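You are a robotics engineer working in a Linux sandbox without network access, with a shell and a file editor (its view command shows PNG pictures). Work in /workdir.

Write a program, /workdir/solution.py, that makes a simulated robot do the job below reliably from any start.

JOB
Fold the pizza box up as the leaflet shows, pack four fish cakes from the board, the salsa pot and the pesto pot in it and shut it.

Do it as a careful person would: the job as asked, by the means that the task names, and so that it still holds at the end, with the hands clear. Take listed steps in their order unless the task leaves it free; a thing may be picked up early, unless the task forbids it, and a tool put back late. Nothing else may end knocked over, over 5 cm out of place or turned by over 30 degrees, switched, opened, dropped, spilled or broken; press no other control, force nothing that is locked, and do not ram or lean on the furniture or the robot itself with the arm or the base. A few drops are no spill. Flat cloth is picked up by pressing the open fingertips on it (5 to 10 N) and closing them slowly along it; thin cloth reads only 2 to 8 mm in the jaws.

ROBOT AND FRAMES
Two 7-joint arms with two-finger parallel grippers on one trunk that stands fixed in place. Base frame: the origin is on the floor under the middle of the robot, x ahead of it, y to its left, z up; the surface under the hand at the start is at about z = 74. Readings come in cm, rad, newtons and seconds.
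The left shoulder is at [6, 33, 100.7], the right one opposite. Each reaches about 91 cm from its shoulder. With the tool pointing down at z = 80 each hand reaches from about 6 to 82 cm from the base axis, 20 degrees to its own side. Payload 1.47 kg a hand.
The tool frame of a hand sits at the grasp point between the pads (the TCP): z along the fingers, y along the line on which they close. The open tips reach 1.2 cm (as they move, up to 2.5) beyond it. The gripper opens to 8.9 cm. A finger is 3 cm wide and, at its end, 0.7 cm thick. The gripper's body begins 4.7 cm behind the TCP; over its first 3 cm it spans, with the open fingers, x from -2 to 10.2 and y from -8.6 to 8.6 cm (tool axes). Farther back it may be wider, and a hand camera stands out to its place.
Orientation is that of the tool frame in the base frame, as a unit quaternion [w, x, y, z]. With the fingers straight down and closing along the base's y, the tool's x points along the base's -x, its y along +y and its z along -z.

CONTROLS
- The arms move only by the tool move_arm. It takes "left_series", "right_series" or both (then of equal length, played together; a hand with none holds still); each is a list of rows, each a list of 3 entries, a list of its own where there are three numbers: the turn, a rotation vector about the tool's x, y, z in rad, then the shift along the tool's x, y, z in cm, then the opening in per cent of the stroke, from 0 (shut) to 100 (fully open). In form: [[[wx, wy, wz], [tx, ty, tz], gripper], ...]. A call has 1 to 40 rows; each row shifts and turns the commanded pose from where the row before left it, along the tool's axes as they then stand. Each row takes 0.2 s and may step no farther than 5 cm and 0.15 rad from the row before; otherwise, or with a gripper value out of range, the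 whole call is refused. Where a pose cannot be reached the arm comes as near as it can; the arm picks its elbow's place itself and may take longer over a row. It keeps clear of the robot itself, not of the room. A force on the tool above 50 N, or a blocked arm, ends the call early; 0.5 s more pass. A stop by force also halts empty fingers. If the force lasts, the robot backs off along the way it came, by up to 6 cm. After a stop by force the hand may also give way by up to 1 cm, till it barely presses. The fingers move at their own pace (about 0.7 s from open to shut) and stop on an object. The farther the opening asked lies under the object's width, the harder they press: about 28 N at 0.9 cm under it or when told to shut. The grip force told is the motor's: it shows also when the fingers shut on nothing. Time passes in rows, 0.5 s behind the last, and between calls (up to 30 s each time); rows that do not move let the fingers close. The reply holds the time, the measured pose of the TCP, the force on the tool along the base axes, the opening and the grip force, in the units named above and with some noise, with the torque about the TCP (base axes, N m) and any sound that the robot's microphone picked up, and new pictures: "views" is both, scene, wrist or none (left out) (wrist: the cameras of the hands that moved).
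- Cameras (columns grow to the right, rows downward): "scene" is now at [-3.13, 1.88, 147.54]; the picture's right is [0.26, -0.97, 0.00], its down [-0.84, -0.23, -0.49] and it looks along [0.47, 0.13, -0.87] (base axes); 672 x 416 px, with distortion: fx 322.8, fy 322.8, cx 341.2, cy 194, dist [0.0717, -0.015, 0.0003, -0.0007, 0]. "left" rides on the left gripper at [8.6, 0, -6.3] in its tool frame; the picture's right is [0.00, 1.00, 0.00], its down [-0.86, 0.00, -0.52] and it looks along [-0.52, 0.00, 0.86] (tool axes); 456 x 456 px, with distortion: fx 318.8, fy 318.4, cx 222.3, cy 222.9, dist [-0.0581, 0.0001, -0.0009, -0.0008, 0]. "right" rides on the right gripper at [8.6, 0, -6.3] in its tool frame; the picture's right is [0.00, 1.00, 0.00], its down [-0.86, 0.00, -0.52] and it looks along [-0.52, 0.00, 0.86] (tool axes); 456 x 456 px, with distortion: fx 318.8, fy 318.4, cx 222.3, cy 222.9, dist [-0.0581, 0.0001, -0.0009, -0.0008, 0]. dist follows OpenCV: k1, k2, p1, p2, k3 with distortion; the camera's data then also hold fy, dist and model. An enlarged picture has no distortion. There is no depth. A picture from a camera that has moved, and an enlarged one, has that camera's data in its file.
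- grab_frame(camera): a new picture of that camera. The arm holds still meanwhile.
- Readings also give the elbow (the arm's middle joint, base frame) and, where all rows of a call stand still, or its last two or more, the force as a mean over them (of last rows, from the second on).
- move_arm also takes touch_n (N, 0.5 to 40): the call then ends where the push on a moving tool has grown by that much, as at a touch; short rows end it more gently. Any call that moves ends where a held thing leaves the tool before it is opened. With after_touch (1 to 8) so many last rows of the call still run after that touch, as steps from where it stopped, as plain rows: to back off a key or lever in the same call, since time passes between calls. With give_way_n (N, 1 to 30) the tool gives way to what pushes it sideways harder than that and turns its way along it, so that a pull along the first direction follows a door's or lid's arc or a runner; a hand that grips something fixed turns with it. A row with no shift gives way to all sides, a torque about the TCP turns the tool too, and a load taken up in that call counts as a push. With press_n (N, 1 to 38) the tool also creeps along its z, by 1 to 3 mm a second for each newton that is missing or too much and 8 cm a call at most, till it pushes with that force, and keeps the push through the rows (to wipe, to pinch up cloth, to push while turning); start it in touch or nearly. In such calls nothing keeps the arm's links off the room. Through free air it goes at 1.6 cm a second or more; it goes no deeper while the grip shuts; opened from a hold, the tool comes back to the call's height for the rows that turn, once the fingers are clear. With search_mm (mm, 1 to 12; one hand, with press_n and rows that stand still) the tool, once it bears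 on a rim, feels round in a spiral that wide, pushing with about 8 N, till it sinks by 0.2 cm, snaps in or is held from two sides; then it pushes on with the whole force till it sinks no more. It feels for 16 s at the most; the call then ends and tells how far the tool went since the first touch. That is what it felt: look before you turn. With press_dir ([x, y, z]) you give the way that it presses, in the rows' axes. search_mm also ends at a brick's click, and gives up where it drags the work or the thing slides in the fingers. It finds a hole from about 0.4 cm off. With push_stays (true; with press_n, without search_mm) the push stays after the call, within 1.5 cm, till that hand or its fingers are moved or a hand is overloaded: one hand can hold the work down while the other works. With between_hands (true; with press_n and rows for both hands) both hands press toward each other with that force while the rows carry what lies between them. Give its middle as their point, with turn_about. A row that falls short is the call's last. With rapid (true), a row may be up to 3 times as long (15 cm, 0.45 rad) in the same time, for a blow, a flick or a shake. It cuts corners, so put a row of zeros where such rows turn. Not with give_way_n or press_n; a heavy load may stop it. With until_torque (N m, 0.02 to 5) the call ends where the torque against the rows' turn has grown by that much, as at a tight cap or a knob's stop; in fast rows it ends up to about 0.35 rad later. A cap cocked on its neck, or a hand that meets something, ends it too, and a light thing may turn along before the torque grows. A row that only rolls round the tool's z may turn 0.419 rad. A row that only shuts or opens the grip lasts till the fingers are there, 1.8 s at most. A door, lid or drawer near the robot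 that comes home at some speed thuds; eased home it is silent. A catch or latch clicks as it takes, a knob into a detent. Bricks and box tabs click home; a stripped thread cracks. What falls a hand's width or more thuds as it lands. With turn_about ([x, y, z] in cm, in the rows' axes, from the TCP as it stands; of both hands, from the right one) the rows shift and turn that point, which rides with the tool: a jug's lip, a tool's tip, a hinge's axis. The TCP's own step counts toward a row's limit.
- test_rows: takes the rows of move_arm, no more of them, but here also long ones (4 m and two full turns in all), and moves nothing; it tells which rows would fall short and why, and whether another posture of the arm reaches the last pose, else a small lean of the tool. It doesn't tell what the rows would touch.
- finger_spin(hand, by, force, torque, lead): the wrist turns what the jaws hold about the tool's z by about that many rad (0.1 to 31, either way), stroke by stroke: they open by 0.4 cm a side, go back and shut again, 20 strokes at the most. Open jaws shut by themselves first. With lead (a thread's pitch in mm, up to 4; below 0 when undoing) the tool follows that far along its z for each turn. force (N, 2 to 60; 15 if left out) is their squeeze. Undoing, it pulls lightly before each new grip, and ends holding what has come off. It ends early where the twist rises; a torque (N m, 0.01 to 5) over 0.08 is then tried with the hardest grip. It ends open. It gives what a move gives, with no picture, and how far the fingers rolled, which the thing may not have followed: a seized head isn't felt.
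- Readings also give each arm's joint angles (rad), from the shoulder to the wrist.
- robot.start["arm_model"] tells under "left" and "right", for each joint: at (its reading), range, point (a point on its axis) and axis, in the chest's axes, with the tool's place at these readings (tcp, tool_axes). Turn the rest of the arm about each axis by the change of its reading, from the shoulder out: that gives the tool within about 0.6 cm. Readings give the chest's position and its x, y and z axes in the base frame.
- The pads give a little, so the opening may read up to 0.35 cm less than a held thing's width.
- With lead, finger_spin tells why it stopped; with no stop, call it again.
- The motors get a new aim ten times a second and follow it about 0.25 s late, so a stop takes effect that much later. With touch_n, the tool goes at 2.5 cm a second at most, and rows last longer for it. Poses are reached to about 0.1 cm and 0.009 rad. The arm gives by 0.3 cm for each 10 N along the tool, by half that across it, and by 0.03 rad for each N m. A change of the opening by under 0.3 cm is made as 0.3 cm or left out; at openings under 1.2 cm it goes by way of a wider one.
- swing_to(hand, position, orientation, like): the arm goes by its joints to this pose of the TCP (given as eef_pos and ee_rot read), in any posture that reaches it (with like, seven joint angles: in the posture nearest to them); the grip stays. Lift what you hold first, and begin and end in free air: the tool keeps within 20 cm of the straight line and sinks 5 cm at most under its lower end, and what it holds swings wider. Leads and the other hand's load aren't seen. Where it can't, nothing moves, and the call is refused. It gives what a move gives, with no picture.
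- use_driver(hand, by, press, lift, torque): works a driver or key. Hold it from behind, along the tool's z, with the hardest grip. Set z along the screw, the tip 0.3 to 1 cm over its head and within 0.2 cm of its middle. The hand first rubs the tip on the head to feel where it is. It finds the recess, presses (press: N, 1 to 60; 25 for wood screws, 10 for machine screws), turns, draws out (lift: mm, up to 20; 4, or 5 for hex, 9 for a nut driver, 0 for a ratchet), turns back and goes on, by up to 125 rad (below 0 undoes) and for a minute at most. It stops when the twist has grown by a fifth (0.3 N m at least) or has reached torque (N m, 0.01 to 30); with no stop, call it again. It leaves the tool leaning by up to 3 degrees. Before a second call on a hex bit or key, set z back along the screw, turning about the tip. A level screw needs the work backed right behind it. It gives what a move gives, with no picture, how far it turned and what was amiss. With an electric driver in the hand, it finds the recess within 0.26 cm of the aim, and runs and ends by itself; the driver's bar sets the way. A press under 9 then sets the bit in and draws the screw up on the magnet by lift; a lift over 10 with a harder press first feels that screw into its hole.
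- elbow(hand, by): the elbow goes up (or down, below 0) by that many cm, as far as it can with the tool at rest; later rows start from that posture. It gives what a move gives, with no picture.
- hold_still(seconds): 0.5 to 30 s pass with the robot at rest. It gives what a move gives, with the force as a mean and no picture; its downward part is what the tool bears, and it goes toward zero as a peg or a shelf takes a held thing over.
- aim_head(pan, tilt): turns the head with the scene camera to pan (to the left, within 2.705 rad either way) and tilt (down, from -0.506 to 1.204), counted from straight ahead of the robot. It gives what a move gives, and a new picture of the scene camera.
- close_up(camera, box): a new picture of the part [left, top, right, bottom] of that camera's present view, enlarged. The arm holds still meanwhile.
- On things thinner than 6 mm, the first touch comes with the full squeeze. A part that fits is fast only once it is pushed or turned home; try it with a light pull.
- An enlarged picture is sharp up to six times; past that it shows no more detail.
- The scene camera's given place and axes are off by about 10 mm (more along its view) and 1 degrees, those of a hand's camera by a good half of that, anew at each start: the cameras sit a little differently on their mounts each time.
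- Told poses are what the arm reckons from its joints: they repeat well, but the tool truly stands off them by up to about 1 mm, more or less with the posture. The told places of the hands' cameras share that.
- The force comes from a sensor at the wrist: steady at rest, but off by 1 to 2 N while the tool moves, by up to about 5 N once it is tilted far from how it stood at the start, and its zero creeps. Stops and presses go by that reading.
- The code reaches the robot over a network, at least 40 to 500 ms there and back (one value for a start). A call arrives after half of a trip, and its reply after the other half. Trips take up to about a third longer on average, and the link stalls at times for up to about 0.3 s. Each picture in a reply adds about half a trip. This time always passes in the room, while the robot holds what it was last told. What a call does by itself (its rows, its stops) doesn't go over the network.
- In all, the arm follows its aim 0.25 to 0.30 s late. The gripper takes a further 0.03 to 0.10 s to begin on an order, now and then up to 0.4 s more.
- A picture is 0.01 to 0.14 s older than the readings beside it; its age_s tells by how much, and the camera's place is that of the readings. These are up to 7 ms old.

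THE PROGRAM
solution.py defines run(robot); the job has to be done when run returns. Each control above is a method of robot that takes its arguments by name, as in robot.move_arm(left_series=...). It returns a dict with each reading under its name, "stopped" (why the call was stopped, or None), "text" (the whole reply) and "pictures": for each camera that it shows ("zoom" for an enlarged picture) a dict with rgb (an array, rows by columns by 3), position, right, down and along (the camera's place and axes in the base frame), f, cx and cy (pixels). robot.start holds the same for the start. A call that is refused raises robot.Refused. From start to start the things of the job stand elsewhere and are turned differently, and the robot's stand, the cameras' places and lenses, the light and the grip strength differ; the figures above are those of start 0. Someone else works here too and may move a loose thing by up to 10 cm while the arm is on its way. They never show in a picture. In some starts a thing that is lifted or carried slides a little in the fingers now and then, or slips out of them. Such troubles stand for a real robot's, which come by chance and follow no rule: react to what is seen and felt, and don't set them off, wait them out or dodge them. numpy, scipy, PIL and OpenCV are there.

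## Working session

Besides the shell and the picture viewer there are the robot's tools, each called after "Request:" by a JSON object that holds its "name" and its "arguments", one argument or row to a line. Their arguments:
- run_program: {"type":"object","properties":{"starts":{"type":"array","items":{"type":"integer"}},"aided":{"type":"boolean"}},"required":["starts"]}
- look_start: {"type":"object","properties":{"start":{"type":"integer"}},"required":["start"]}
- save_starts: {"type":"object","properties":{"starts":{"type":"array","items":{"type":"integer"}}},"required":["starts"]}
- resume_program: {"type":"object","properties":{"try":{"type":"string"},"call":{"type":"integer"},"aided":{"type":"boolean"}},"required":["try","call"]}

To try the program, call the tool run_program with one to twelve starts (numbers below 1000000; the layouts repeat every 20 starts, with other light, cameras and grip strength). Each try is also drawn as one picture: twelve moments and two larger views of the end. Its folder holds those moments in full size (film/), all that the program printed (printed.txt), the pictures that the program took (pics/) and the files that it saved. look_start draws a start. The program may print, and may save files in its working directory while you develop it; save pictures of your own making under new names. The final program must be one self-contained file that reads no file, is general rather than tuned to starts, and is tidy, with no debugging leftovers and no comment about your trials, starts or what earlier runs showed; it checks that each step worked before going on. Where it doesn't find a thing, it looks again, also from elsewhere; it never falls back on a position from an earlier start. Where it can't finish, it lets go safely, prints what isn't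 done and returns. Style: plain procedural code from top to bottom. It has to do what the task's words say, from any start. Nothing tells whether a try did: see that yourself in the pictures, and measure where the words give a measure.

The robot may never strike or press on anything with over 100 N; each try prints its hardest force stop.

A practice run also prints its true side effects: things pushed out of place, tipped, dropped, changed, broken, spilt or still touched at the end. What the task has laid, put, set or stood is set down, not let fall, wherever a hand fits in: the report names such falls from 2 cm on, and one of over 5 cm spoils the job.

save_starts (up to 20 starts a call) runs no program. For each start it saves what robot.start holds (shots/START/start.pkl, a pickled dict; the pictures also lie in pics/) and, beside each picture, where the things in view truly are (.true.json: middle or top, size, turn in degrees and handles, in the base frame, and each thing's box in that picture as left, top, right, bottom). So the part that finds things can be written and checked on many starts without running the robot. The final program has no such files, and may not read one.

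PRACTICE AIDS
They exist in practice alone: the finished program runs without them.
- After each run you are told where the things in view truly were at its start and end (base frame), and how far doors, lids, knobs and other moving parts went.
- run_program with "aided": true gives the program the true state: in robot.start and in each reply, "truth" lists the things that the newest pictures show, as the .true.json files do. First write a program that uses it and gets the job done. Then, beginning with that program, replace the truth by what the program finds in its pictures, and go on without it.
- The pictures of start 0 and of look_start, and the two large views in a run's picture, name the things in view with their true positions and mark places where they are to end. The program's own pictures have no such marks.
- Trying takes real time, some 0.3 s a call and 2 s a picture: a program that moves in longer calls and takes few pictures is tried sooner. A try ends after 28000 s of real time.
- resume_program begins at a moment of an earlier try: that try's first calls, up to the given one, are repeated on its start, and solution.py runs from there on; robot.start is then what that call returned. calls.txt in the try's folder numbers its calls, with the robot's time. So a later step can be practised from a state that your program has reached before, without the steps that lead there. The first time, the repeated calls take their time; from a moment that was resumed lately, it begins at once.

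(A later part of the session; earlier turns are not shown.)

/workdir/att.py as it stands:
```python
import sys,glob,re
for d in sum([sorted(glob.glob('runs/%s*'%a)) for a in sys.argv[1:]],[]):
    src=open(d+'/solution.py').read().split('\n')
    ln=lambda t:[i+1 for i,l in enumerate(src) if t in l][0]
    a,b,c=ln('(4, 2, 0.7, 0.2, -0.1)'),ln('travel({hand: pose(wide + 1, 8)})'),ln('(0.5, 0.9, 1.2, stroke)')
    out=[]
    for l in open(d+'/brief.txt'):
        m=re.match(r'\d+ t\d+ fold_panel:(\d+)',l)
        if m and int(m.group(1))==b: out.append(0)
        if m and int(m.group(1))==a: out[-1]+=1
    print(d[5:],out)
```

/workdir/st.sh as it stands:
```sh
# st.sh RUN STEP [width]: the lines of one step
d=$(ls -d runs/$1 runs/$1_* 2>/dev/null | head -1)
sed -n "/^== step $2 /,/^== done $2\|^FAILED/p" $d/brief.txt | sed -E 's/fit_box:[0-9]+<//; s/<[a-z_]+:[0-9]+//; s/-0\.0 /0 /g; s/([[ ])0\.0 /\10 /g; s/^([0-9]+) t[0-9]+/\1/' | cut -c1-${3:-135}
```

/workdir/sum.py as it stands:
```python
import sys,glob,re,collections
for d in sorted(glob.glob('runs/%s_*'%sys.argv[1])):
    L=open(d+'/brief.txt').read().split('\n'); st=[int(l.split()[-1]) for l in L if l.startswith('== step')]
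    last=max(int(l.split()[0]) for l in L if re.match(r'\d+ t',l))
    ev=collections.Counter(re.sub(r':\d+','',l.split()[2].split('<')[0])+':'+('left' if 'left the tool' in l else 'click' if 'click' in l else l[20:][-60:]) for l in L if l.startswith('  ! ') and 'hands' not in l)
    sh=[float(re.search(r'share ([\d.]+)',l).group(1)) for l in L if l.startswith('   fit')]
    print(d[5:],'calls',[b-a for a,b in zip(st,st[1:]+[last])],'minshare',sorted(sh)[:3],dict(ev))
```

Request:
{"name": "run_program", "arguments": {
  "starts": [31,32,33,34,35,36,37],
  "aided": true
}}

```text
start 31: the program ran to its end; ended at 788 s after 368 calls; force stops 0; side effects: none; picture: runs/091_start31/film.png
truly, at the start (base frame, cm): pizza box middle [39.9, -17.7, 74.1], turned 170.0 degrees; fish cake middle [55.2, 19.2, 76.2], turned -142.0 degrees; pizza box inside top [39.9, -17.8, 74.3], turned 170.0 degrees; fish cake middle [43.3, 20.9, 76.2], turned 8.0 degrees; fish cake middle [48.5, 14.1, 76.2], turned -92.0 degrees; fish cake middle [49.9, 26.0, 76.2], turned -42.0 degrees; salsa pot middle [44.4, 33.2, 76.5], turned 38.0 degrees; pesto pot middle [37.8, 28.0, 76.5], turned 58.0 degrees; pizza box left front ear middle [54.0, -7.7, 74.1], turned to -0.0 degrees (shut 90.0, open 0.0); pizza box wall top middle [42.5, -3.1, 74.1], turned to -0.0 degrees (shut 90.0, open 0.0); pizza box front wall middle [42.1, -5.8, 74.1], turned to -0.0 degrees (shut 90.0, open 0.0); pizza box inner wall middle [43.0, -0.4, 74.1], turned to 0.0 degrees (shut 90.0, open 0.0); board middle [46.5, 23.6, 74.6], turned 38.0 degrees; pizza box left side middle [51.8, -19.8, 74.1], turned to 0.0 degrees (shut 90.0, open 0.0); pizza box right front ear middle [30.2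, -3.5, 74.1], turned to -0.0 degrees (shut 90.0, open 0.0); pizza box right side middle [28.1, -15.5, 74.1], turned to 0.0 degrees (shut 90.0, open 0.0)
truly, at the end (base frame, cm): pizza box middle [43.0, -7.6, 74.1], turned 179.0 degrees; salsa pot middle [39.5, -2.3, 75.6], turned 38.0 degrees; pizza box wall top middle [43.2, 1.7, 79.0], turned to 81.5 degrees (shut 90.0, open 0.0); pizza box front wall middle [43.2, 2.1, 76.6], turned to 89.5 degrees (shut 90.0, open 0.0); pizza box inner wall middle [43.2, 1.4, 76.7], turned to 97.5 degrees (shut 90.0, open 0.0); pizza box lid flap middle [43.2, 0.9, 77.0], turned to 86.9 degrees (shut 90.0, open 0.0); pizza box back wall middle [42.9, -17.4, 76.6], turned to 87.4 degrees (shut 90.0, open 0.0); pizza box left front ear middle [49.9, 1.6, 76.6], turned to 89.6 degrees (shut 90.0, open 0.0); board middle [46.5, 23.6, 74.6], turned 38.0 degrees; pizza box left back ear middle [49.9, -17.1, 76.6], turned to 89.5 degrees (shut 90.0, open 0.0); pizza box lid middle [43.0, -8.3, 78.9], turned to 92.7 degrees (shut 90.0, open 0.0); pizza box right lid wing middle [34.0, -7.9, 77.1], turned to 95.1 degrees (shut 90.0, open 0.0); pizza box left lid wing middle [52.2, -8.1, 77.1], turned to 90.0 degrees (shut 90.0, open 0.0); pizza box right side middle [33.4, -7.5, 76.6], turned to 91.5 degrees (shut 90.0, open 0.0); pizza box left side middle [52.7, -7.8, 76.6], turned to 89.2 degrees (shut 90.0, open 0.0); box leaflet middle [79.1, -38.0, 87.3], turned -76.0 degrees
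truly, parts that move: pizza box left front ear turns from 90 (shut) to 0 (open) degrees: -0 at the start, -27.9 to 153.8 on the way, 89.6 at the end; pizza box wall top turns from 90 (shut) to 0 (open) degrees: -0 at the start, -0 to 98.2 on the way, 81.5 at the end; pizza box front wall turns from 90 (shut) to 0 (open) degrees: -0 at the start, -0 to 90.6 on the way, 89.5 at the end; pizza box inner wall turns from 90 (shut) to 0 (open) degrees: 0 at the start, -3 to 109.5 on the way, 97.5 at the end; pizza box left side turns from 90 (shut) to 0 (open) degrees: 0 at the start, 0 to 146.4 on the way, 89.2 at the end; pizza box right front ear turns from 90 (shut) to 0 (open) degrees: -0 at the start, -27.9 to 152 on the way, 89.6 at the end; pizza box right side turns from 90 (shut) to 0 (open) degrees: 0 at the start, 0 to 146.7 on the way, 91.5 at the end; pizza box lid flap turns from 90 (shut) to 0 (open) degrees: 0 at the start, 0 to 104.7 on the way, 86.9 at the end
The box is folded, packed and shut.
t787 368 bw=87 fw=90 iw=98 l=93 lbe=90 lf=87 lfe=90 llw=90 ls=89 rbe=90 rfe=90 rlw=96 rs=92 wt=82

start 32: the program ran to its end; ended at 707 s after 409 calls; force stops 0; side effects: none; picture: runs/091_start32/film.png
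truly, at the start (base frame, cm): pizza box middle [47.1, -17.2, 74.1], turned -166.0 degrees; fish cake middle [52.2, 13.6, 76.2], turned -177.0 degrees; pizza box inside top [47.1, -17.4, 74.3], turned -166.0 degrees; fish cake middle [64.2, 13.4, 76.2], turned -127.0 degrees; fish cake middle [58.0, 7.5, 76.2], turned 133.0 degrees; fish cake middle [58.5, 19.5, 76.2], turned -77.0 degrees; salsa pot middle [70.8, 19.6, 76.5], turned -47.0 degrees; pesto pot middle [65.0, 25.7, 76.5], turned -27.0 degrees; pizza box front wall middle [44.2, -5.5, 74.1], turned to -0.0 degrees (shut 90.0, open 0.0); pizza box wall top middle [43.6, -2.8, 74.1], turned to -0.0 degrees (shut 90.0, open 0.0); pizza box right side middle [35.3, -20.0, 74.1], turned to 0.0 degrees (shut 90.0, open 0.0); pizza box inner wall middle [43.0, -0.2, 74.1], turned to 0.0 degrees (shut 90.0, open 0.0); pizza box right front ear middle [32.5, -8.1, 74.1], turned to -0.0 degrees (shut 90.0, open 0.0); pizza box left side middle [58.8, -14.4, 74.1], turned to 0.0 degrees (shut 90.0, open 0.0); pizza box left front ear middle [55.9, -2.5, 74.1], turned to -0.0 degrees (shut 90.0, open 0.0); pizza box back wall middle [49.9, -28.9, 74.1], turned to -0.0 degrees (shut 90.0, open 0.0)
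truly, at the end (base frame, cm): pizza box middle [43.0, -7.5, 74.1], turned 180.0 degrees; fish cake middle [46.9, -13.2, 75.3], turned 133.0 degrees; pizza box inside top [43.0, -7.7, 74.3], turned 180.0 degrees; fish cake middle [48.3, 7.1, 75.0], turned -177.0 degrees; fish cake middle [46.7, -7.6, 75.3], turned -127.0 degrees; fish cake middle [39.3, -7.7, 75.3], turned -78.0 degrees; salsa pot middle [46.7, -2.5, 75.6], turned -45.0 degrees; pesto pot middle [39.2, -2.3, 75.6], turned -27.0 degrees; pizza box lid flap middle [42.9, -35.3, 90.1], turned to 58.8 degrees (shut 90.0, open 0.0); pizza box left lid wing middle [52.2, -27.4, 84.3], turned to 89.9 degrees (shut 90.0, open 0.0); pizza box lid middle [42.9, -28.3, 82.6], turned to -0.4 degrees (shut 90.0, open 0.0); pizza box right lid wing middle [33.9, -27.4, 84.3], turned to 95.9 degrees (shut 90.0, open 0.0)
truly, parts that move: pizza box front wall turns from 90 (shut) to 0 (open) degrees: -0 at the start, -0 to 90.6 on the way, 89.5 at the end; pizza box wall top turns from 90 (shut) to 0 (open) degrees: -0 at the start, -0 to 97.4 on the way, 81.2 at the end; pizza box right side turns from 90 (shut) to 0 (open) degrees: 0 at the start, 0 to 145.2 on the way, 90.6 at the end; pizza box inner wall turns from 90 (shut) to 0 (open) degrees: 0 at the start, -1.6 to 109.1 on the way, 97.9 at the end; pizza box right front ear turns from 90 (shut) to 0 (open) degrees: -0 at the start, -25.2 to 154.2 on the way, 89.6 at the end; pizza box left side turns from 90 (shut) to 0 (open) degrees: 0 at the start, 0 to 147.8 on the way, 88.8 at the end; pizza box left front ear turns from 90 (shut) to 0 (open) degrees: -0 at the start, -32.3 to 152.7 on the way, 89.6 at the end; pizza box back wall turns from 90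 (shut) to 0 (open) degrees: -0 at the start, -0 to 38 on the way, 37.6 at the end
FAILED at 406 pack box[-0.10 0.05 0.23] bw=38 fw=90 iw=98 lbe=86 lf=59 lfe=90 llw=90 ls=89 rbe=92 rfe=90 rlw=96 rs=91 wt=81
Stopped: not everything is in the box. Not done: pack the box; shut the box
t707 409 bw=38 fw=90 iw=98 lbe=86 lf=59 lfe=90 llw=90 ls=89 rbe=92 rfe=90 rlw=96 rs=91 wt=81

start 33: the program ran to its end; ended at 708 s after 335 calls; force stops 0; side effects: none; picture: runs/091_start33/film.png
truly, at the start (base frame, cm): pizza box middle [44.5, -9.5, 74.1], turned 162.0 degrees; fish cake middle [60.6, 14.4, 76.2], turned -72.0 degrees; pizza box inside top [44.4, -9.7, 74.3], turned 162.0 degrees; fish cake middle [65.0, 21.5, 76.2], turned -122.0 degrees; fish cake middle [53.3, 18.9, 76.2], turned 28.0 degrees; fish cake middle [57.7, 26.0, 76.2], turned -22.0 degrees; salsa pot middle [50.0, 30.7, 76.5], turned 58.0 degrees; pesto pot middle [45.6, 23.6, 76.5], turned 78.0 degrees; pizza box front wall middle [48.1, 2.0, 74.1], turned to -0.0 degrees (shut 90.0, open 0.0); pizza box left side middle [56.0, -13.2, 74.1], turned to 0.0 degrees (shut 90.0, open 0.0); pizza box wall top middle [48.9, 4.6, 74.1], turned to -0.0 degrees (shut 90.0, open 0.0); pizza box right side middle [33.0, -5.9, 74.1], turned to 0.0 degrees (shut 90.0, open 0.0); pizza box back wall middle [40.8, -21.0, 74.1], turned to -0.0 degrees (shut 90.0, open 0.0); pizza box left front ear middle [59.7, -1.5, 74.1], turned to -0.0 degrees (shut 90.0, open 0.0); pizza box inner wall middle [49.7, 7.2, 74.1], turned to 0.0 degrees (shut 90.0, open 0.0); pizza box right front ear middle [36.7, 5.8, 74.1], turned to -0.0 degrees (shut 90.0, open 0.0)
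truly, at the end (base frame, cm): pizza box middle [43.0, -4.0, 74.1], turned -180.0 degrees; salsa pot middle [39.1, 1.2, 75.6], turned 60.0 degrees; pizza box wall top middle [42.9, 5.4, 79.0], turned to 82.1 degrees (shut 90.0, open 0.0); pizza box front wall middle [42.9, 5.7, 76.6], turned to 89.5 degrees (shut 90.0, open 0.0); pizza box inner wall middle [42.9, 5.0, 76.7], turned to 97.0 degrees (shut 90.0, open 0.0); pizza box lid flap middle [42.9, 4.5, 76.9], turned to 86.9 degrees (shut 90.0, open 0.0); pizza box back wall middle [43.0, -13.8, 76.6], turned to 87.4 degrees (shut 90.0, open 0.0); pizza box left back ear middle [50.0, -13.3, 76.6], turned to 89.5 degrees (shut 90.0, open 0.0); board middle [55.3, 22.5, 74.6], turned 58.0 degrees; pizza box lid middle [43.0, -4.7, 78.9], turned to 92.8 degrees (shut 90.0, open 0.0); pizza box right lid wing middle [33.9, -4.4, 77.0], turned to 95.0 degrees (shut 90.0, open 0.0); pizza box left lid wing middle [52.2, -4.3, 77.0], turned to 90.0 degrees (shut 90.0, open 0.0); pizza box right side middle [33.3, -4.0, 76.6], turned to 89.8 degrees (shut 90.0, open 0.0); pizza box left side middle [52.7, -3.9, 76.6], turned to 89.2 degrees (shut 90.0, open 0.0); box leaflet middle [75.6, -32.5, 87.3], turned -97.0 degrees
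truly, parts that move: pizza box front wall turns from 90 (shut) to 0 (open) degrees: -0 at the start, -0 to 90.8 on the way, 89.5 at the end; pizza box left side turns from 90 (shut) to 0 (open) degrees: 0 at the start, 0 to 146.1 on the way, 89.2 at the end; pizza box wall top turns from 90 (shut) to 0 (open) degrees: -0 at the start, -0 to 98.3 on the way, 82.1 at the end; pizza box right side turns from 90 (shut) to 0 (open) degrees: 0 at the start, 0 to 144.9 on the way, 89.8 at the end; pizza box back wall turns from 90 (shut) to 0 (open) degrees: -0 at the start, -0 to 90.5 on the way, 87.4 at the end; pizza box left front ear turns from 90 (shut) to 0 (open) degrees: -0 at the start, -27.7 to 152.3 on the way, 89.6 at the end; pizza box inner wall turns from 90 (shut) to 0 (open) degrees: 0 at the start, -3 to 108.6 on the way, 97 at the end; pizza box right front ear turns from 90 (shut) to 0 (open) degrees: -0 at the start, -24.4 to 152.5 on the way, 89.6 at the end
The box is folded, packed and shut.
t708 335 bw=87 fw=90 iw=97 l=93 lbe=90 lf=87 lfe=90 llw=90 ls=89 rbe=89 rfe=90 rlw=96 rs=90 wt=82

start 34: the program ran to its end; ended at 780 s after 412 calls; force stops 0; side effects: none; picture: runs/091_start34/film.png
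truly, at the start (base frame, cm): pizza box middle [47.9, -25.5, 74.1], turned 153.0 degrees; fish cake middle [51.5, 6.7, 76.2], turned -153.0 degrees; pizza box inside top [47.9, -25.7, 74.3], turned 153.0 degrees; fish cake middle [49.0, 14.7, 76.2], turned -103.0 degrees; fish cake middle [43.2, 4.2, 76.2], turned 107.0 degrees; fish cake middle [40.8, 12.2, 76.2], turned 157.0 degrees; salsa pot middle [60.1, 9.3, 76.5], turned -73.0 degrees; pesto pot middle [57.6, 17.3, 76.5], turned -53.0 degrees; board middle [50.4, 10.7, 74.6], turned -73.0 degrees; pizza box right side middle [37.2, -20.1, 74.1], turned to 0.0 degrees (shut 90.0, open 0.0); pizza box right back ear middle [31.8, -30.9, 74.1], turned to 0.0 degrees (shut 90.0, open 0.0); pizza box right front ear middle [42.7, -9.2, 74.1], turned to -0.0 degrees (shut 90.0, open 0.0); pizza box back wall middle [42.5, -36.3, 74.1], turned to -0.0 degrees (shut 90.0, open 0.0); pizza box front wall middle [53.4, -14.7, 74.1], turned to -0.0 degrees (shut 90.0, open 0.0); pizza box wall top middle [54.6, -12.3, 74.1], turned to -0.0 degrees (shut 90.0, open 0.0); pizza box inner wall middle [55.8, -9.9, 74.1], turned to 0.0 degrees (shut 90.0, open 0.0)
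truly, at the end (base frame, cm): pizza box middle [45.3, -16.3, 74.1], turned 180.0 degrees; fish cake middle [48.9, -22.0, 75.3], turned 107.0 degrees; pizza box inside top [45.3, -16.5, 74.3], turned 180.0 degrees; fish cake middle [41.7, -21.8, 75.3], turned -153.0 degrees; fish cake middle [41.8, -16.7, 75.3], turned 157.0 degrees; fish cake middle [49.0, 14.7, 76.2], turned -103.0 degrees; salsa pot middle [48.9, -16.4, 75.6], turned -73.0 degrees; pesto pot middle [55.1, 14.3, 76.5], turned -49.0 degrees; pizza box lid flap middle [45.2, -44.0, 90.2], turned to 58.2 degrees (shut 90.0, open 0.0); pizza box left lid wing middle [54.4, -36.1, 84.4], turned to 90.2 degrees (shut 90.0, open 0.0); pizza box lid middle [45.2, -37.0, 82.7], turned to -0.3 degrees (shut 90.0, open 0.0); pizza box right lid wing middle [36.2, -36.1, 84.4], turned to 95.4 degrees (shut 90.0, open 0.0)
truly, parts that move: pizza box right side turns from 90 (shut) to 0 (open) degrees: 0 at the start, 0 to 146.8 on the way, 90.6 at the end; pizza box right back ear turns from 90 (shut) to 0 (open) degrees: 0 at the start, -27.9 to 158.3 on the way, 91.3 at the end; pizza box right front ear turns from 90 (shut) to 0 (open) degrees: -0 at the start, -28 to 151.6 on the way, 89.6 at the end; pizza box back wall turns from 90 (shut) to 0 (open) degrees: -0 at the start, -0.2 to 38.6 on the way, 38 at the end; pizza box front wall turns from 90 (shut) to 0 (open) degrees: -0 at the start, -0 to 90.5 on the way, 89.5 at the end; pizza box wall top turns from 90 (shut) to 0 (open) degrees: -0 at the start, -0 to 97.8 on the way, 81.6 at the end; pizza box inner wall turns from 90 (shut) to 0 (open) degrees: 0 at the start, 0 to 109.2 on the way, 97.5 at the end; pizza box lid flap turns from 90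 (shut) to 0 (open) degrees: 0 at the start, 0 to 100.2 on the way, 58.2 at the end
FAILED at 409 pack box[0.02 -0.12 0.31] bw=38 fw=90 iw=98 lbe=89 lf=58 lfe=90 llw=90 ls=90 rbe=91 rfe=90 rlw=95 rs=91 wt=82
Stopped: not everything is in the box. Not done: pack the box; shut the box
t780 412 bw=38 fw=90 iw=98 lbe=89 lf=58 lfe=90 llw=90 ls=90 rbe=91 rfe=90 rlw=95 rs=91 wt=82

start 35: the program ran to its end; ended at 714 s after 326 calls; force stops 0; side effects: none; picture: runs/091_start35/film.png
truly, at the start (base frame, cm): pizza box middle [55.7, -19.2, 74.1], turned -177.0 degrees; fish cake middle [67.0, 23.5, 76.2], turned -7.0 degrees; pizza box inside top [55.7, -19.4, 74.3], turned -177.0 degrees; fish cake middle [55.2, 25.8, 76.2], turned 43.0 degrees; fish cake middle [59.8, 18.8, 76.2], turned 93.0 degrees; fish cake middle [62.4, 30.5, 76.2], turned -57.0 degrees; salsa pot middle [47.7, 20.8, 76.5], turned 123.0 degrees; pesto pot middle [52.3, 13.8, 76.5], turned 143.0 degrees; board middle [57.3, 22.2, 74.6], turned 123.0 degrees; pizza box front wall middle [54.9, -7.2, 74.1], turned to -0.0 degrees (shut 90.0, open 0.0); pizza box wall top middle [54.8, -4.4, 74.1], turned to -0.0 degrees (shut 90.0, open 0.0); pizza box inner wall middle [54.6, -1.8, 74.1], turned to 0.0 degrees (shut 90.0, open 0.0); pizza box right front ear middle [42.9, -7.7, 74.1], turned to -0.0 degrees (shut 90.0, open 0.0); pizza box left front ear middle [67.0, -6.3, 74.1], turned to -0.0 degrees (shut 90.0, open 0.0); pizza box right side middle [43.6, -20.0, 74.1], turned to 0.0 degrees (shut 90.0, open 0.0); pizza box left side middle [67.7, -18.5, 74.1], turned to 0.0 degrees (shut 90.0, open 0.0)
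truly, at the end (base frame, cm): pizza box middle [42.8, -6.3, 74.1], turned 180.0 degrees; fish cake middle [39.3, -1.2, 75.3], turned -57.0 degrees; pizza box wall top middle [42.9, 3.0, 79.0], turned to 81.5 degrees (shut 90.0, open 0.0); pizza box front wall middle [42.9, 3.3, 76.6], turned to 89.5 degrees (shut 90.0, open 0.0); pizza box inner wall middle [42.9, 2.6, 76.7], turned to 97.5 degrees (shut 90.0, open 0.0); pizza box lid flap middle [42.8, 2.2, 76.9], turned to 86.9 degrees (shut 90.0, open 0.0); pizza box back wall middle [42.8, -16.1, 76.6], turned to 87.4 degrees (shut 90.0, open 0.0); pizza box left front ear middle [49.6, 3.0, 76.6], turned to 89.6 degrees (shut 90.0, open 0.0); pizza box left back ear middle [49.8, -15.7, 76.6], turned to 89.5 degrees (shut 90.0, open 0.0); board middle [57.3, 22.2, 74.6], turned 123.0 degrees; pizza box lid middle [42.8, -7.0, 78.9], turned to 92.8 degrees (shut 90.0, open 0.0); pizza box right lid wing middle [33.8, -6.7, 77.0], turned to 95.1 degrees (shut 90.0, open 0.0); pizza box left lid wing middle [52.0, -6.8, 77.0], turned to 90.1 degrees (shut 90.0, open 0.0); pizza box left side middle [52.5, -6.4, 76.6], turned to 89.2 degrees (shut 90.0, open 0.0); pizza box right side middle [33.2, -6.3, 76.6], turned to 90.5 degrees (shut 90.0, open 0.0); box leaflet middle [82.4, -30.9, 87.3], turned -83.0 degrees
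truly, parts that move: pizza box front wall turns from 90 (shut) to 0 (open) degrees: -0 at the start, -0 to 90.8 on the way, 89.5 at the end; pizza box wall top turns from 90 (shut) to 0 (open) degrees: -0 at the start, -1.3 to 98.2 on the way, 81.5 at the end; pizza box inner wall turns from 90 (shut) to 0 (open) degrees: 0 at the start, -1 to 108.8 on the way, 97.5 at the end; pizza box right front ear turns from 90 (shut) to 0 (open) degrees: -0 at the start, -23.8 to 152.5 on the way, 89.6 at the end; pizza box left front ear turns from 90 (shut) to 0 (open) degrees: -0 at the start, -27.9 to 153.4 on the way, 89.6 at the end; pizza box right side turns from 90 (shut) to 0 (open) degrees: 0 at the start, 0 to 144.7 on the way, 90.5 at the end; pizza box left side turns from 90 (shut) to 0 (open) degrees: 0 at the start, 0 to 146.7 on the way, 89.2 at the end; pizza box right lid wing turns from 90 (shut) to 0 (open) degrees: 0 at the start, 0 to 161.1 on the way, 95.1 at the end
The box is folded, packed and shut.
t713 326 bw=87 fw=90 iw=98 l=93 lbe=90 lf=87 lfe=90 llw=90 ls=89 rbe=89 rfe=90 rlw=96 rs=90 wt=82

start 36: the program ran to its end; ended at 756 s after 365 calls; force stops 0; side effects: none; picture: runs/091_start36/film.png
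truly, at the start (base frame, cm): pizza box middle [47.1, -7.7, 74.1], turned -177.0 degrees; fish cake middle [57.0, 25.8, 76.2], turned 119.0 degrees; pizza box inside top [47.1, -7.8, 74.3], turned -177.0 degrees; fish cake middle [64.9, 28.6, 76.2], turned 169.0 degrees; fish cake middle [54.1, 34.0, 76.2], turned 19.0 degrees; fish cake middle [62.1, 36.7, 76.2], turned 69.0 degrees; salsa pot middle [59.9, 17.3, 76.5], turned -161.0 degrees; pesto pot middle [67.9, 20.1, 76.5], turned -141.0 degrees; pizza box front wall middle [46.5, 4.4, 74.1], turned to -0.0 degrees (shut 90.0, open 0.0); pizza box wall top middle [46.4, 7.1, 74.1], turned to -0.0 degrees (shut 90.0, open 0.0); board middle [61.0, 27.0, 74.6], turned -161.0 degrees; pizza box inner wall middle [46.2, 9.8, 74.1], turned to 0.0 degrees (shut 90.0, open 0.0); pizza box right side middle [35.1, -8.3, 74.1], turned to 0.0 degrees (shut 90.0, open 0.0); pizza box right front ear middle [34.5, 4.0, 74.1], turned to -0.0 degrees (shut 90.0, open 0.0); pizza box left side middle [59.2, -7.1, 74.1], turned to 0.0 degrees (shut 90.0, open 0.0); pizza box left front ear middle [58.5, 5.2, 74.1], turned to -0.0 degrees (shut 90.0, open 0.0)
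truly, at the end (base frame, cm): pizza box middle [45.7, -4.1, 74.1], turned 180.0 degrees; fish cake middle [42.2, 1.1, 75.3], turned 68.0 degrees; pizza box wall top middle [45.7, 5.3, 79.0], turned to 82.6 degrees (shut 90.0, open 0.0); pizza box front wall middle [45.7, 5.6, 76.6], turned to 89.4 degrees (shut 90.0, open 0.0); pizza box inner wall middle [45.7, 4.9, 76.7], turned to 96.5 degrees (shut 90.0, open 0.0); pizza box lid flap middle [45.7, 4.4, 76.9], turned to 86.7 degrees (shut 90.0, open 0.0); pizza box back wall middle [45.7, -13.9, 76.6], turned to 87.4 degrees (shut 90.0, open 0.0); pizza box left back ear middle [52.7, -13.5, 76.6], turned to 89.4 degrees (shut 90.0, open 0.0); pizza box lid middle [45.7, -4.8, 78.9], turned to 92.9 degrees (shut 90.0, open 0.0); board middle [61.0, 27.0, 74.6], turned -161.0 degrees; pizza box left lid wing middle [54.9, -4.5, 77.0], turned to 90.0 degrees (shut 90.0, open 0.0); pizza box right lid wing middle [36.7, -4.5, 77.0], turned to 96.0 degrees (shut 90.0, open 0.0); pizza box left side middle [55.4, -4.1, 76.6], turned to 89.3 degrees (shut 90.0, open 0.0); pizza box right side middle [36.1, -4.1, 76.6], turned to 91.3 degrees (shut 90.0, open 0.0)
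truly, parts that move: pizza box front wall turns from 90 (shut) to 0 (open) degrees: -0 at the start, -0 to 90.8 on the way, 89.4 at the end; pizza box wall top turns from 90 (shut) to 0 (open) degrees: -0 at the start, -0 to 98.1 on the way, 82.6 at the end; pizza box inner wall turns from 90 (shut) to 0 (open) degrees: 0 at the start, -3.1 to 109.2 on the way, 96.5 at the end; pizza box right side turns from 90 (shut) to 0 (open) degrees: 0 at the start, 0 to 147.1 on the way, 91.3 at the end; pizza box right front ear turns from 90 (shut) to 0 (open) degrees: -0 at the start, -29.3 to 152.8 on the way, 89.6 at the end; pizza box left side turns from 90 (shut) to 0 (open) degrees: 0 at the start, 0 to 146.7 on the way, 89.3 at the end; pizza box left front ear turns from 90 (shut) to 0 (open) degrees: -0 at the start, -27.9 to 154.2 on the way, 89.6 at the end; pizza box lid flap turns from 90 (shut) to 0 (open) degrees: 0 at the start, 0 to 105 on the way, 86.7 at the end
The box is folded, packed and shut.
t755 365 bw=87 fw=89 iw=96 l=93 lbe=89 lf=87 lfe=90 llw=90 ls=89 rbe=90 rfe=90 rlw=97 rs=91 wt=83

start 37: the program ran to its end; ended at 735 s after 356 calls; force stops 0; side effects: none; picture: runs/091_start37/film.png
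truly, at the start (base frame, cm): pizza box middle [47.4, -23.0, 74.1], turned 180.0 degrees; fish cake middle [51.3, 32.8, 76.2], turned 12.0 degrees; pizza box inside top [47.4, -23.2, 74.3], turned 180.0 degrees; fish cake middle [61.3, 26.1, 76.2], turned 162.0 degrees; fish cake middle [53.0, 24.4, 76.2], turned 112.0 degrees; fish cake middle [59.5, 34.5, 76.2], turned 62.0 degrees; salsa pot middle [54.8, 15.6, 76.5], turned -168.0 degrees; pesto pot middle [63.1, 17.3, 76.5], turned -148.0 degrees; pizza box front wall middle [47.5, -11.0, 74.1], turned to -0.0 degrees (shut 90.0, open 0.0); pizza box wall top middle [47.5, -8.2, 74.1], turned to -0.0 degrees (shut 90.0, open 0.0); pizza box inner wall middle [47.6, -5.5, 74.1], turned to 0.0 degrees (shut 90.0, open 0.0); pizza box left front ear middle [59.6, -10.9, 74.1], turned to -0.0 degrees (shut 90.0, open 0.0); pizza box right front ear middle [35.5, -10.7, 74.1], turned to -0.0 degrees (shut 90.0, open 0.0); pizza box left side middle [59.5, -23.1, 74.1], turned to 0.0 degrees (shut 90.0, open 0.0); pizza box right side middle [35.4, -23.0, 74.1], turned to 0.0 degrees (shut 90.0, open 0.0); pizza box back wall middle [47.3, -35.1, 74.1], turned to -0.0 degrees (shut 90.0, open 0.0)
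truly, at the end (base frame, cm): pizza box middle [45.6, -4.9, 74.1], turned 180.0 degrees; fish cake middle [41.7, 0.3, 75.3], turned 62.0 degrees; pizza box wall top middle [45.7, 4.5, 79.0], turned to 81.6 degrees (shut 90.0, open 0.0); pizza box front wall middle [45.7, 4.8, 76.6], turned to 89.5 degrees (shut 90.0, open 0.0); pizza box inner wall middle [45.7, 4.1, 76.7], turned to 97.5 degrees (shut 90.0, open 0.0); pizza box lid flap middle [45.7, 3.6, 76.9], turned to 86.7 degrees (shut 90.0, open 0.0); pizza box back wall middle [45.5, -14.6, 76.6], turned to 87.4 degrees (shut 90.0, open 0.0); pizza box left back ear middle [52.5, -14.3, 76.6], turned to 89.6 degrees (shut 90.0, open 0.0); board middle [57.2, 25.0, 74.6], turned -168.0 degrees; pizza box lid middle [45.6, -5.6, 78.9], turned to 92.9 degrees (shut 90.0, open 0.0); pizza box right lid wing middle [36.6, -5.2, 77.0], turned to 95.1 degrees (shut 90.0, open 0.0); pizza box left lid wing middle [54.8, -5.4, 77.0], turned to 90.2 degrees (shut 90.0, open 0.0); pizza box right side middle [36.0, -4.8, 76.6], turned to 90.3 degrees (shut 90.0, open 0.0); pizza box left side middle [55.3, -5.0, 76.6], turned to 89.3 degrees (shut 90.0, open 0.0); box leaflet middle [83.8, -21.7, 87.3], turned -97.0 degrees
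truly, parts that move: pizza box front wall turns from 90 (shut) to 0 (open) degrees: -0 at the start, -0 to 90.5 on the way, 89.5 at the end; pizza box wall top turns from 90 (shut) to 0 (open) degrees: -0 at the start, -1 to 97.1 on the way, 81.6 at the end; pizza box inner wall turns from 90 (shut) to 0 (open) degrees: 0 at the start, -0.7 to 109 on the way, 97.5 at the end; pizza box left front ear turns from 90 (shut) to 0 (open) degrees: -0 at the start, -29 to 153.1 on the way, 89.6 at the end; pizza box right front ear turns from 90 (shut) to 0 (open) degrees: -0 at the start, -26.8 to 152.5 on the way, 89.6 at the end; pizza box left side turns from 90 (shut) to 0 (open) degrees: 0 at the start, 0 to 147 on the way, 89.3 at the end; pizza box right side turns from 90 (shut) to 0 (open) degrees: 0 at the start, 0 to 145.8 on the way, 90.3 at the end; pizza box back wall turns from 90 (shut) to 0 (open) degrees: -0 at the start, -0 to 90.5 on the way, 87.4 at the end
The box is folded, packed and shut.
t735 356 bw=87 fw=90 iw=98 l=93 lbe=90 lf=87 lfe=90 llw=90 ls=89 rbe=89 rfe=90 rlw=96 rs=90 wt=82
```

```bash
cd /workdir; python3 sum.py 091 | cut -c1-420; python3 att.py 091; sh st.sh 091_start32 8 170 | head -70
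```

```text
091_start31 calls [22, 64, 22, 35, 16, 25, 20, 76, 67, 20] minshare [0.85, 0.88, 0.89] {'roll_inner_wall:click': 1, 'fold_lid_over:left': 1}
091_start32 calls [32, 49, 24, 17, 18, 25, 20, 63, 161] minshare [0.9, 0.93, 0.93] {'roll_inner_wall:left': 1, 'roll_inner_wall:click': 1, 'tighten:left': 5, 'pack_item:left': 1}
091_start33 calls [32, 42, 22, 17, 18, 25, 19, 69, 70, 20] minshare [0.91, 0.95, 0.96] {'roll_inner_wall:left': 1, 'roll_inner_wall:click': 1, 'tighten:left': 2, 'pack_item:left': 2, 'fold_lid_over:left': 1}
091_start34 calls [34, 53, 22, 24, 16, 25, 21, 78, 139] minshare [0.84, 0.89, 0.89] {'roll_inner_wall:click': 1, 'tighten:left': 2}
091_start35 calls [24, 47, 22, 16, 16, 25, 19, 68, 68, 20] minshare [0.88, 0.88, 0.9] {'roll_inner_wall:click': 1, 'fold_lid_over:left': 1}
091_start36 calls [30, 55, 22, 25, 18, 25, 20, 76, 73, 20] minshare [0.93, 0.93, 0.97] {'roll_inner_wall:left': 1, 'roll_inner_wall:click': 1, 'pack_item:left': 1, 'fold_lid_over:left': 1}
091_start37 calls [32, 54, 22, 25, 18, 25, 20, 66, 73, 20] minshare [0.94, 0.95, 0.98] {'roll_inner_wall:left': 1, 'roll_inner_wall:click': 1, 'pack_item:left': 2, 'tighten:left': 1, 'fold_lid_over:left': 1}
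091_start31 [3, 3, 4, 2, 3, 1]
091_start32 [2, 1, 1, 1, 1, 1]
091_start33 [1, 1, 1, 1, 2, 1]
091_start34 [2, 2, 2, 2, 2, 1]
091_start35 [2, 1, 1, 1, 2, 1]
091_start36 [2, 2, 2, 2, 2, 1]
091_start37 [2, 2, 2, 1, 2, 1]
== step 8 pack call 248
249 stand_back:1001 L[-0.1 41.8 22.0] F[0.8 -0.5 -0.3] w6.6 g0.0 
   fit 250 look:570 [43.1 -7.5 -0.2] share 0.93/208 box[-0.10 0.05 0.23] fbe=85(4/4) nbe=83(0/0) nw=94(24/24) fw=92(28/28) f=61(30/30) bw=37(10/10)
   items 251 f[21.1 20.8] a20.7 e[0.09 -0.21] f[14.9 14.9] a20.6 e[0.05 -0.18] f[9.1 21.0] a20.5 e[0.05 -0.17] f[15.3 26.9] a20.4 e[0.03 -0.18] s[24.9 26.1] a6.7 e[-2.71 
252 look_down:984 L[14.9 19.9 6.9] F[0.8 -0.6 -0.1] w6.6 g0.0 
   items 253 f[14.8 15.1] a19.9 e[-0.02 -0.03]
254 pack_item:1057 L[14.8 15.0 4.9] F[0.5 -0.5 0.2] w6.6 g0.0 
255 pack_item:1058 L[14.8 15.0 1.9] F[0.6 -0.4 0.1] w6.6 g0.1 
256 pack_item:1060 L[14.8 15.0 1.9] F[0.6 -0.4 -0.0] w4.5 g2.3 
257 tighten:1024 L[14.8 15.0 1.9] F[0.5 -0.4 0.0] w4.3 g3.4 
   fit 258 look:570 [43.1 -7.6 -0.2] share 0.95/208 box[-0.10 0.06 0.23] fbe=86(4/4) nbe=83(0/0) nw=93(24/24) fw=92(28/28) f=61(30/30) bw=37(10/10)
259 carry:1036 L[3.8 -5.7 1.0] F[0.5 -0.4 -0.0] w4.3 g3.9 
260 pack_item:1065 L[3.8 -5.7 1.2] F[0.5 -0.5 0.1] w5.6 g0.1 
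261 rise:295 L[3.8 -5.7 7.1] F[0.7 -0.5 0.5] w5.6 g0.0 
262 look_down:984 L[9.0 26.0 6.9] F[0.5 -0.2 0.1] w6.6 g0.1 
   items 263 f[9.0 21.2] a19.9 e[0.02 -0.01]
264 pack_item:1057 L[9.1 21.1 4.9] F[0.7 -0.3 0.1] w6.6 g0.1 
265 pack_item:1058 L[9.1 21.0 1.9] F[0.7 -0.2 0.1] w6.6 g0.0 
266 pack_item:1060 L[9.1 21.1 1.9] F[0.6 -0.4 0.1] w4.6 g2.2 
267 tighten:1024 L[9.1 21.1 1.9] F[0.5 -0.5 0.3] w4.4 g8.9 
  ! 267 tighten:1024 stopped in row 4 (left hand): the held thing left the tool; the commanded pose is now the measured one
268 tighten:1024 L[9.0 21.1 1.9] F[0.4 -0.5 0.2] w4.2 g11.5 
  ! 268 tighten:1024 stopped in row 1 (left hand): the held thing left the tool; the commanded pose is now the measured one
269 tighten:1024 L[9.0 21.2 2.0] F[0.6 -0.5 0.1] w4.4 g1.7 
  ! 269 tighten:1024 stopped in row 1 (left hand): the held thing left the tool; the commanded pose is now the measured one
270 tighten:1024 L[9.1 21.1 2.0] F[0.2 -0.1 1.3] w4.1 g16.9 
   fit 271 look:570 [43.1 -7.5 -0.3] share 0.90/209 box[-0.10 0.03 0.27] fbe=85(4/4) nbe=83(0/0) nw=94(24/24) fw=92(28/28) f=60(30/30) bw=37(10/10)
272 carry:1036 L[-3.7 -5.6 1.0] F[0.6 -0.5 0.3] w4.2 g0.0 
273 pack_item:1065 L[-3.7 -5.5 1.2] F[0.6 -0.4 0.3] w5.6 g0.1 
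274 rise:295 L[-3.6 -5.6 6.9] F[0.4 -0.5 0.1] w5.6 g0.1 
275 look_down:984 L[21.2 25.9 6.9] F[0.9 -0.2 0.2] w6.6 g0.1 
   items 276 f[21.0 21.0] a20.0 e[0.03 -0.05] s[27.0 25.7] a0.8 e[-0.61 -1.59]
277 pack_item:1057 L[21.2 20.9 4.9] F[0.9 -0.3 0.6] w6.6 g0.1 
278 pack_item:1058 L[21.1 21.0 1.9] F[0.5 -0.5 0.2] w6.6 g0.0 
279 pack_item:1060 L[21.1 21.0 2.0] F[0.5 -0.5 -0.2] w4.6 g2.8 
  ! 279 pack_item:1060 stopped in row 5 (left hand): the held thing left the tool; the commanded pose is now the measured one
280 pack_item:1060 L[21.1 21.0 2.0] F[0.5 -0.8 0.2] w4.6 g1.8 
281 tighten:1024 L[21.1 21.0 1.9] F[0.6 -0.6 0.1] w4.3 g3.9 
   fit 282 look:570 [43.1 -7.2 -0.3] share 0.94/210 box[-0.09 -0.28 0.34] fbe=76(4/4) nbe=83(0/0) nw=90(24/24) fw=92(26/28) f=57(30/31) bw=37(9/10)
283 carry:1036 L[3.6 -0.2 1.1] F[0.5 -0.5 -0.1] w4.3 g3.5 
284 pack_item:1065 L[3.6 -0.2 1.3] F[0.5 -0.5 0.3] w5.6 g0.0 
285 rise:295 L[3.6 -0.1 7.0] F[0.4 -0.6 0.0] w5.6 g0.0 
286 look_down:984 L[15.2 32.1 7.0] F[0.7 -0.4 0.2] w6.6 g0.0 
   items 287 f[15.3 27.1] a19.9 e[-0.04 -0.01]
288 pack_item:1057 L[15.1 27.1 5.0] F[0.8 -0.6 0.1] w6.6 g0.1 
289 pack_item:1058 L[15.1 27.2 1.9] F[0.7 -0.3 0.2] w6.6 g0.1 
290 pack_item:1060 L[15.1 27.2 2.0] F[0.7 -0.4 0.2] w4.6 g1.4 
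291 tighten:1024 L[15.1 27.2 2.0] F[0.8 -0.4 0.3] w4.4 g8.5 
  ! 291 tighten:1024 stopped in row 4 (left hand): the held thing left the tool; the commanded pose is now the measured one
292 tighten:1024 L[15.2 27.1 1.9] F[0.2 -0.3 1.3] w4.3 g4.3 
  ! 292 tighten:1024 stopped in row 1 (left hand): the held thing left the tool; the commanded pose is now the measured one
293 tighten:1024 L[15.2 27.1 1.9] F[0.8 -0.4 0.3] w4.3 g4.4 
   fit 294 look:570 [43.1 -7.2 -0.4] share 0.94/209 box[-0.09 -0.28 0.36] fbe=76(4/4) nbe=83(0/0) nw=89(24/24) fw=92(25/28) f=57(30/31) bw=37(9/10)
295 carry:1036 L[-3.8 -0.2 1.1] F[0.7 -0.5 -0.1] w4.3 g3.9 
296 pack_item:1065 L[-3.8 -0.2 1.3] F[0.7 -0.5 0.2] w5.6 g0.1 
297 rise:295 L[-3.9 -0.1 7.0] F[0.6 -0.2 0.2] w5.6 g0.2 
298 look_down:984 L[24.7 31.3 6.9] F[0.9 -0.3 0.4] w6.6 g0.0 
   items 299 s[27.7 27.3] a1.7 e[0.08 -0.00] p[22.5 33.4] a0.7 e[0.69 0.03]
300 look_down:984 L[27.5 32.4 6.9] F[1.1 -0.5 0.3] w6.6 g0.2 
   items 301 s[27.5 27.2] a1.9 e[-0.07 -0.06]
302 pack_item:1057 L[27.4 27.3 5.0] F[0.6 -0.5 0.1] w6.6 g0.1 
303 pack_item:1058 L[27.4 27.3 2.0] F[0.8 -0.7 0.3] w6.6 g0.1 
304 pack_item:1060 L[27.4 27.3 2.0] F[0.8 -0.6 0.1] w5.0 g2.3 
305 tighten:1024 L[27.4 27.3 2.0] F[0.9 -0.6 0.1] w5.0 g19.2 
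   fit 306 look:570 [43.1 -7.2 -0.3] share 0.94/210 box[-0.09 -0.28 0.35] fbe=76(4/4) nbe=83(0/0) nw=89(24/24) fw=92(26/28) f=57(30/31) bw=37(9/10)
307 carry:1036 L[3.5 5.1 1.1] F[0.8 -0.6 -0.2] w5.0 g19.0 
308 pack_item:1065 L[3.5 5.1 1.2] F[0.8 -0.6 0.1] w5.6 g0.1 
309 rise:295 L[3.5 5.2 7.0] F[0.8 -0.3 -0.1] w5.6 g0.0 
310 look_down:984 L[19.1 37.2 6.9] F[1.0 -0.3 0.1] w6.6 g0.0 
   items 311 p[21.9 33.4] a2.0 e[0.16 0.04]
```

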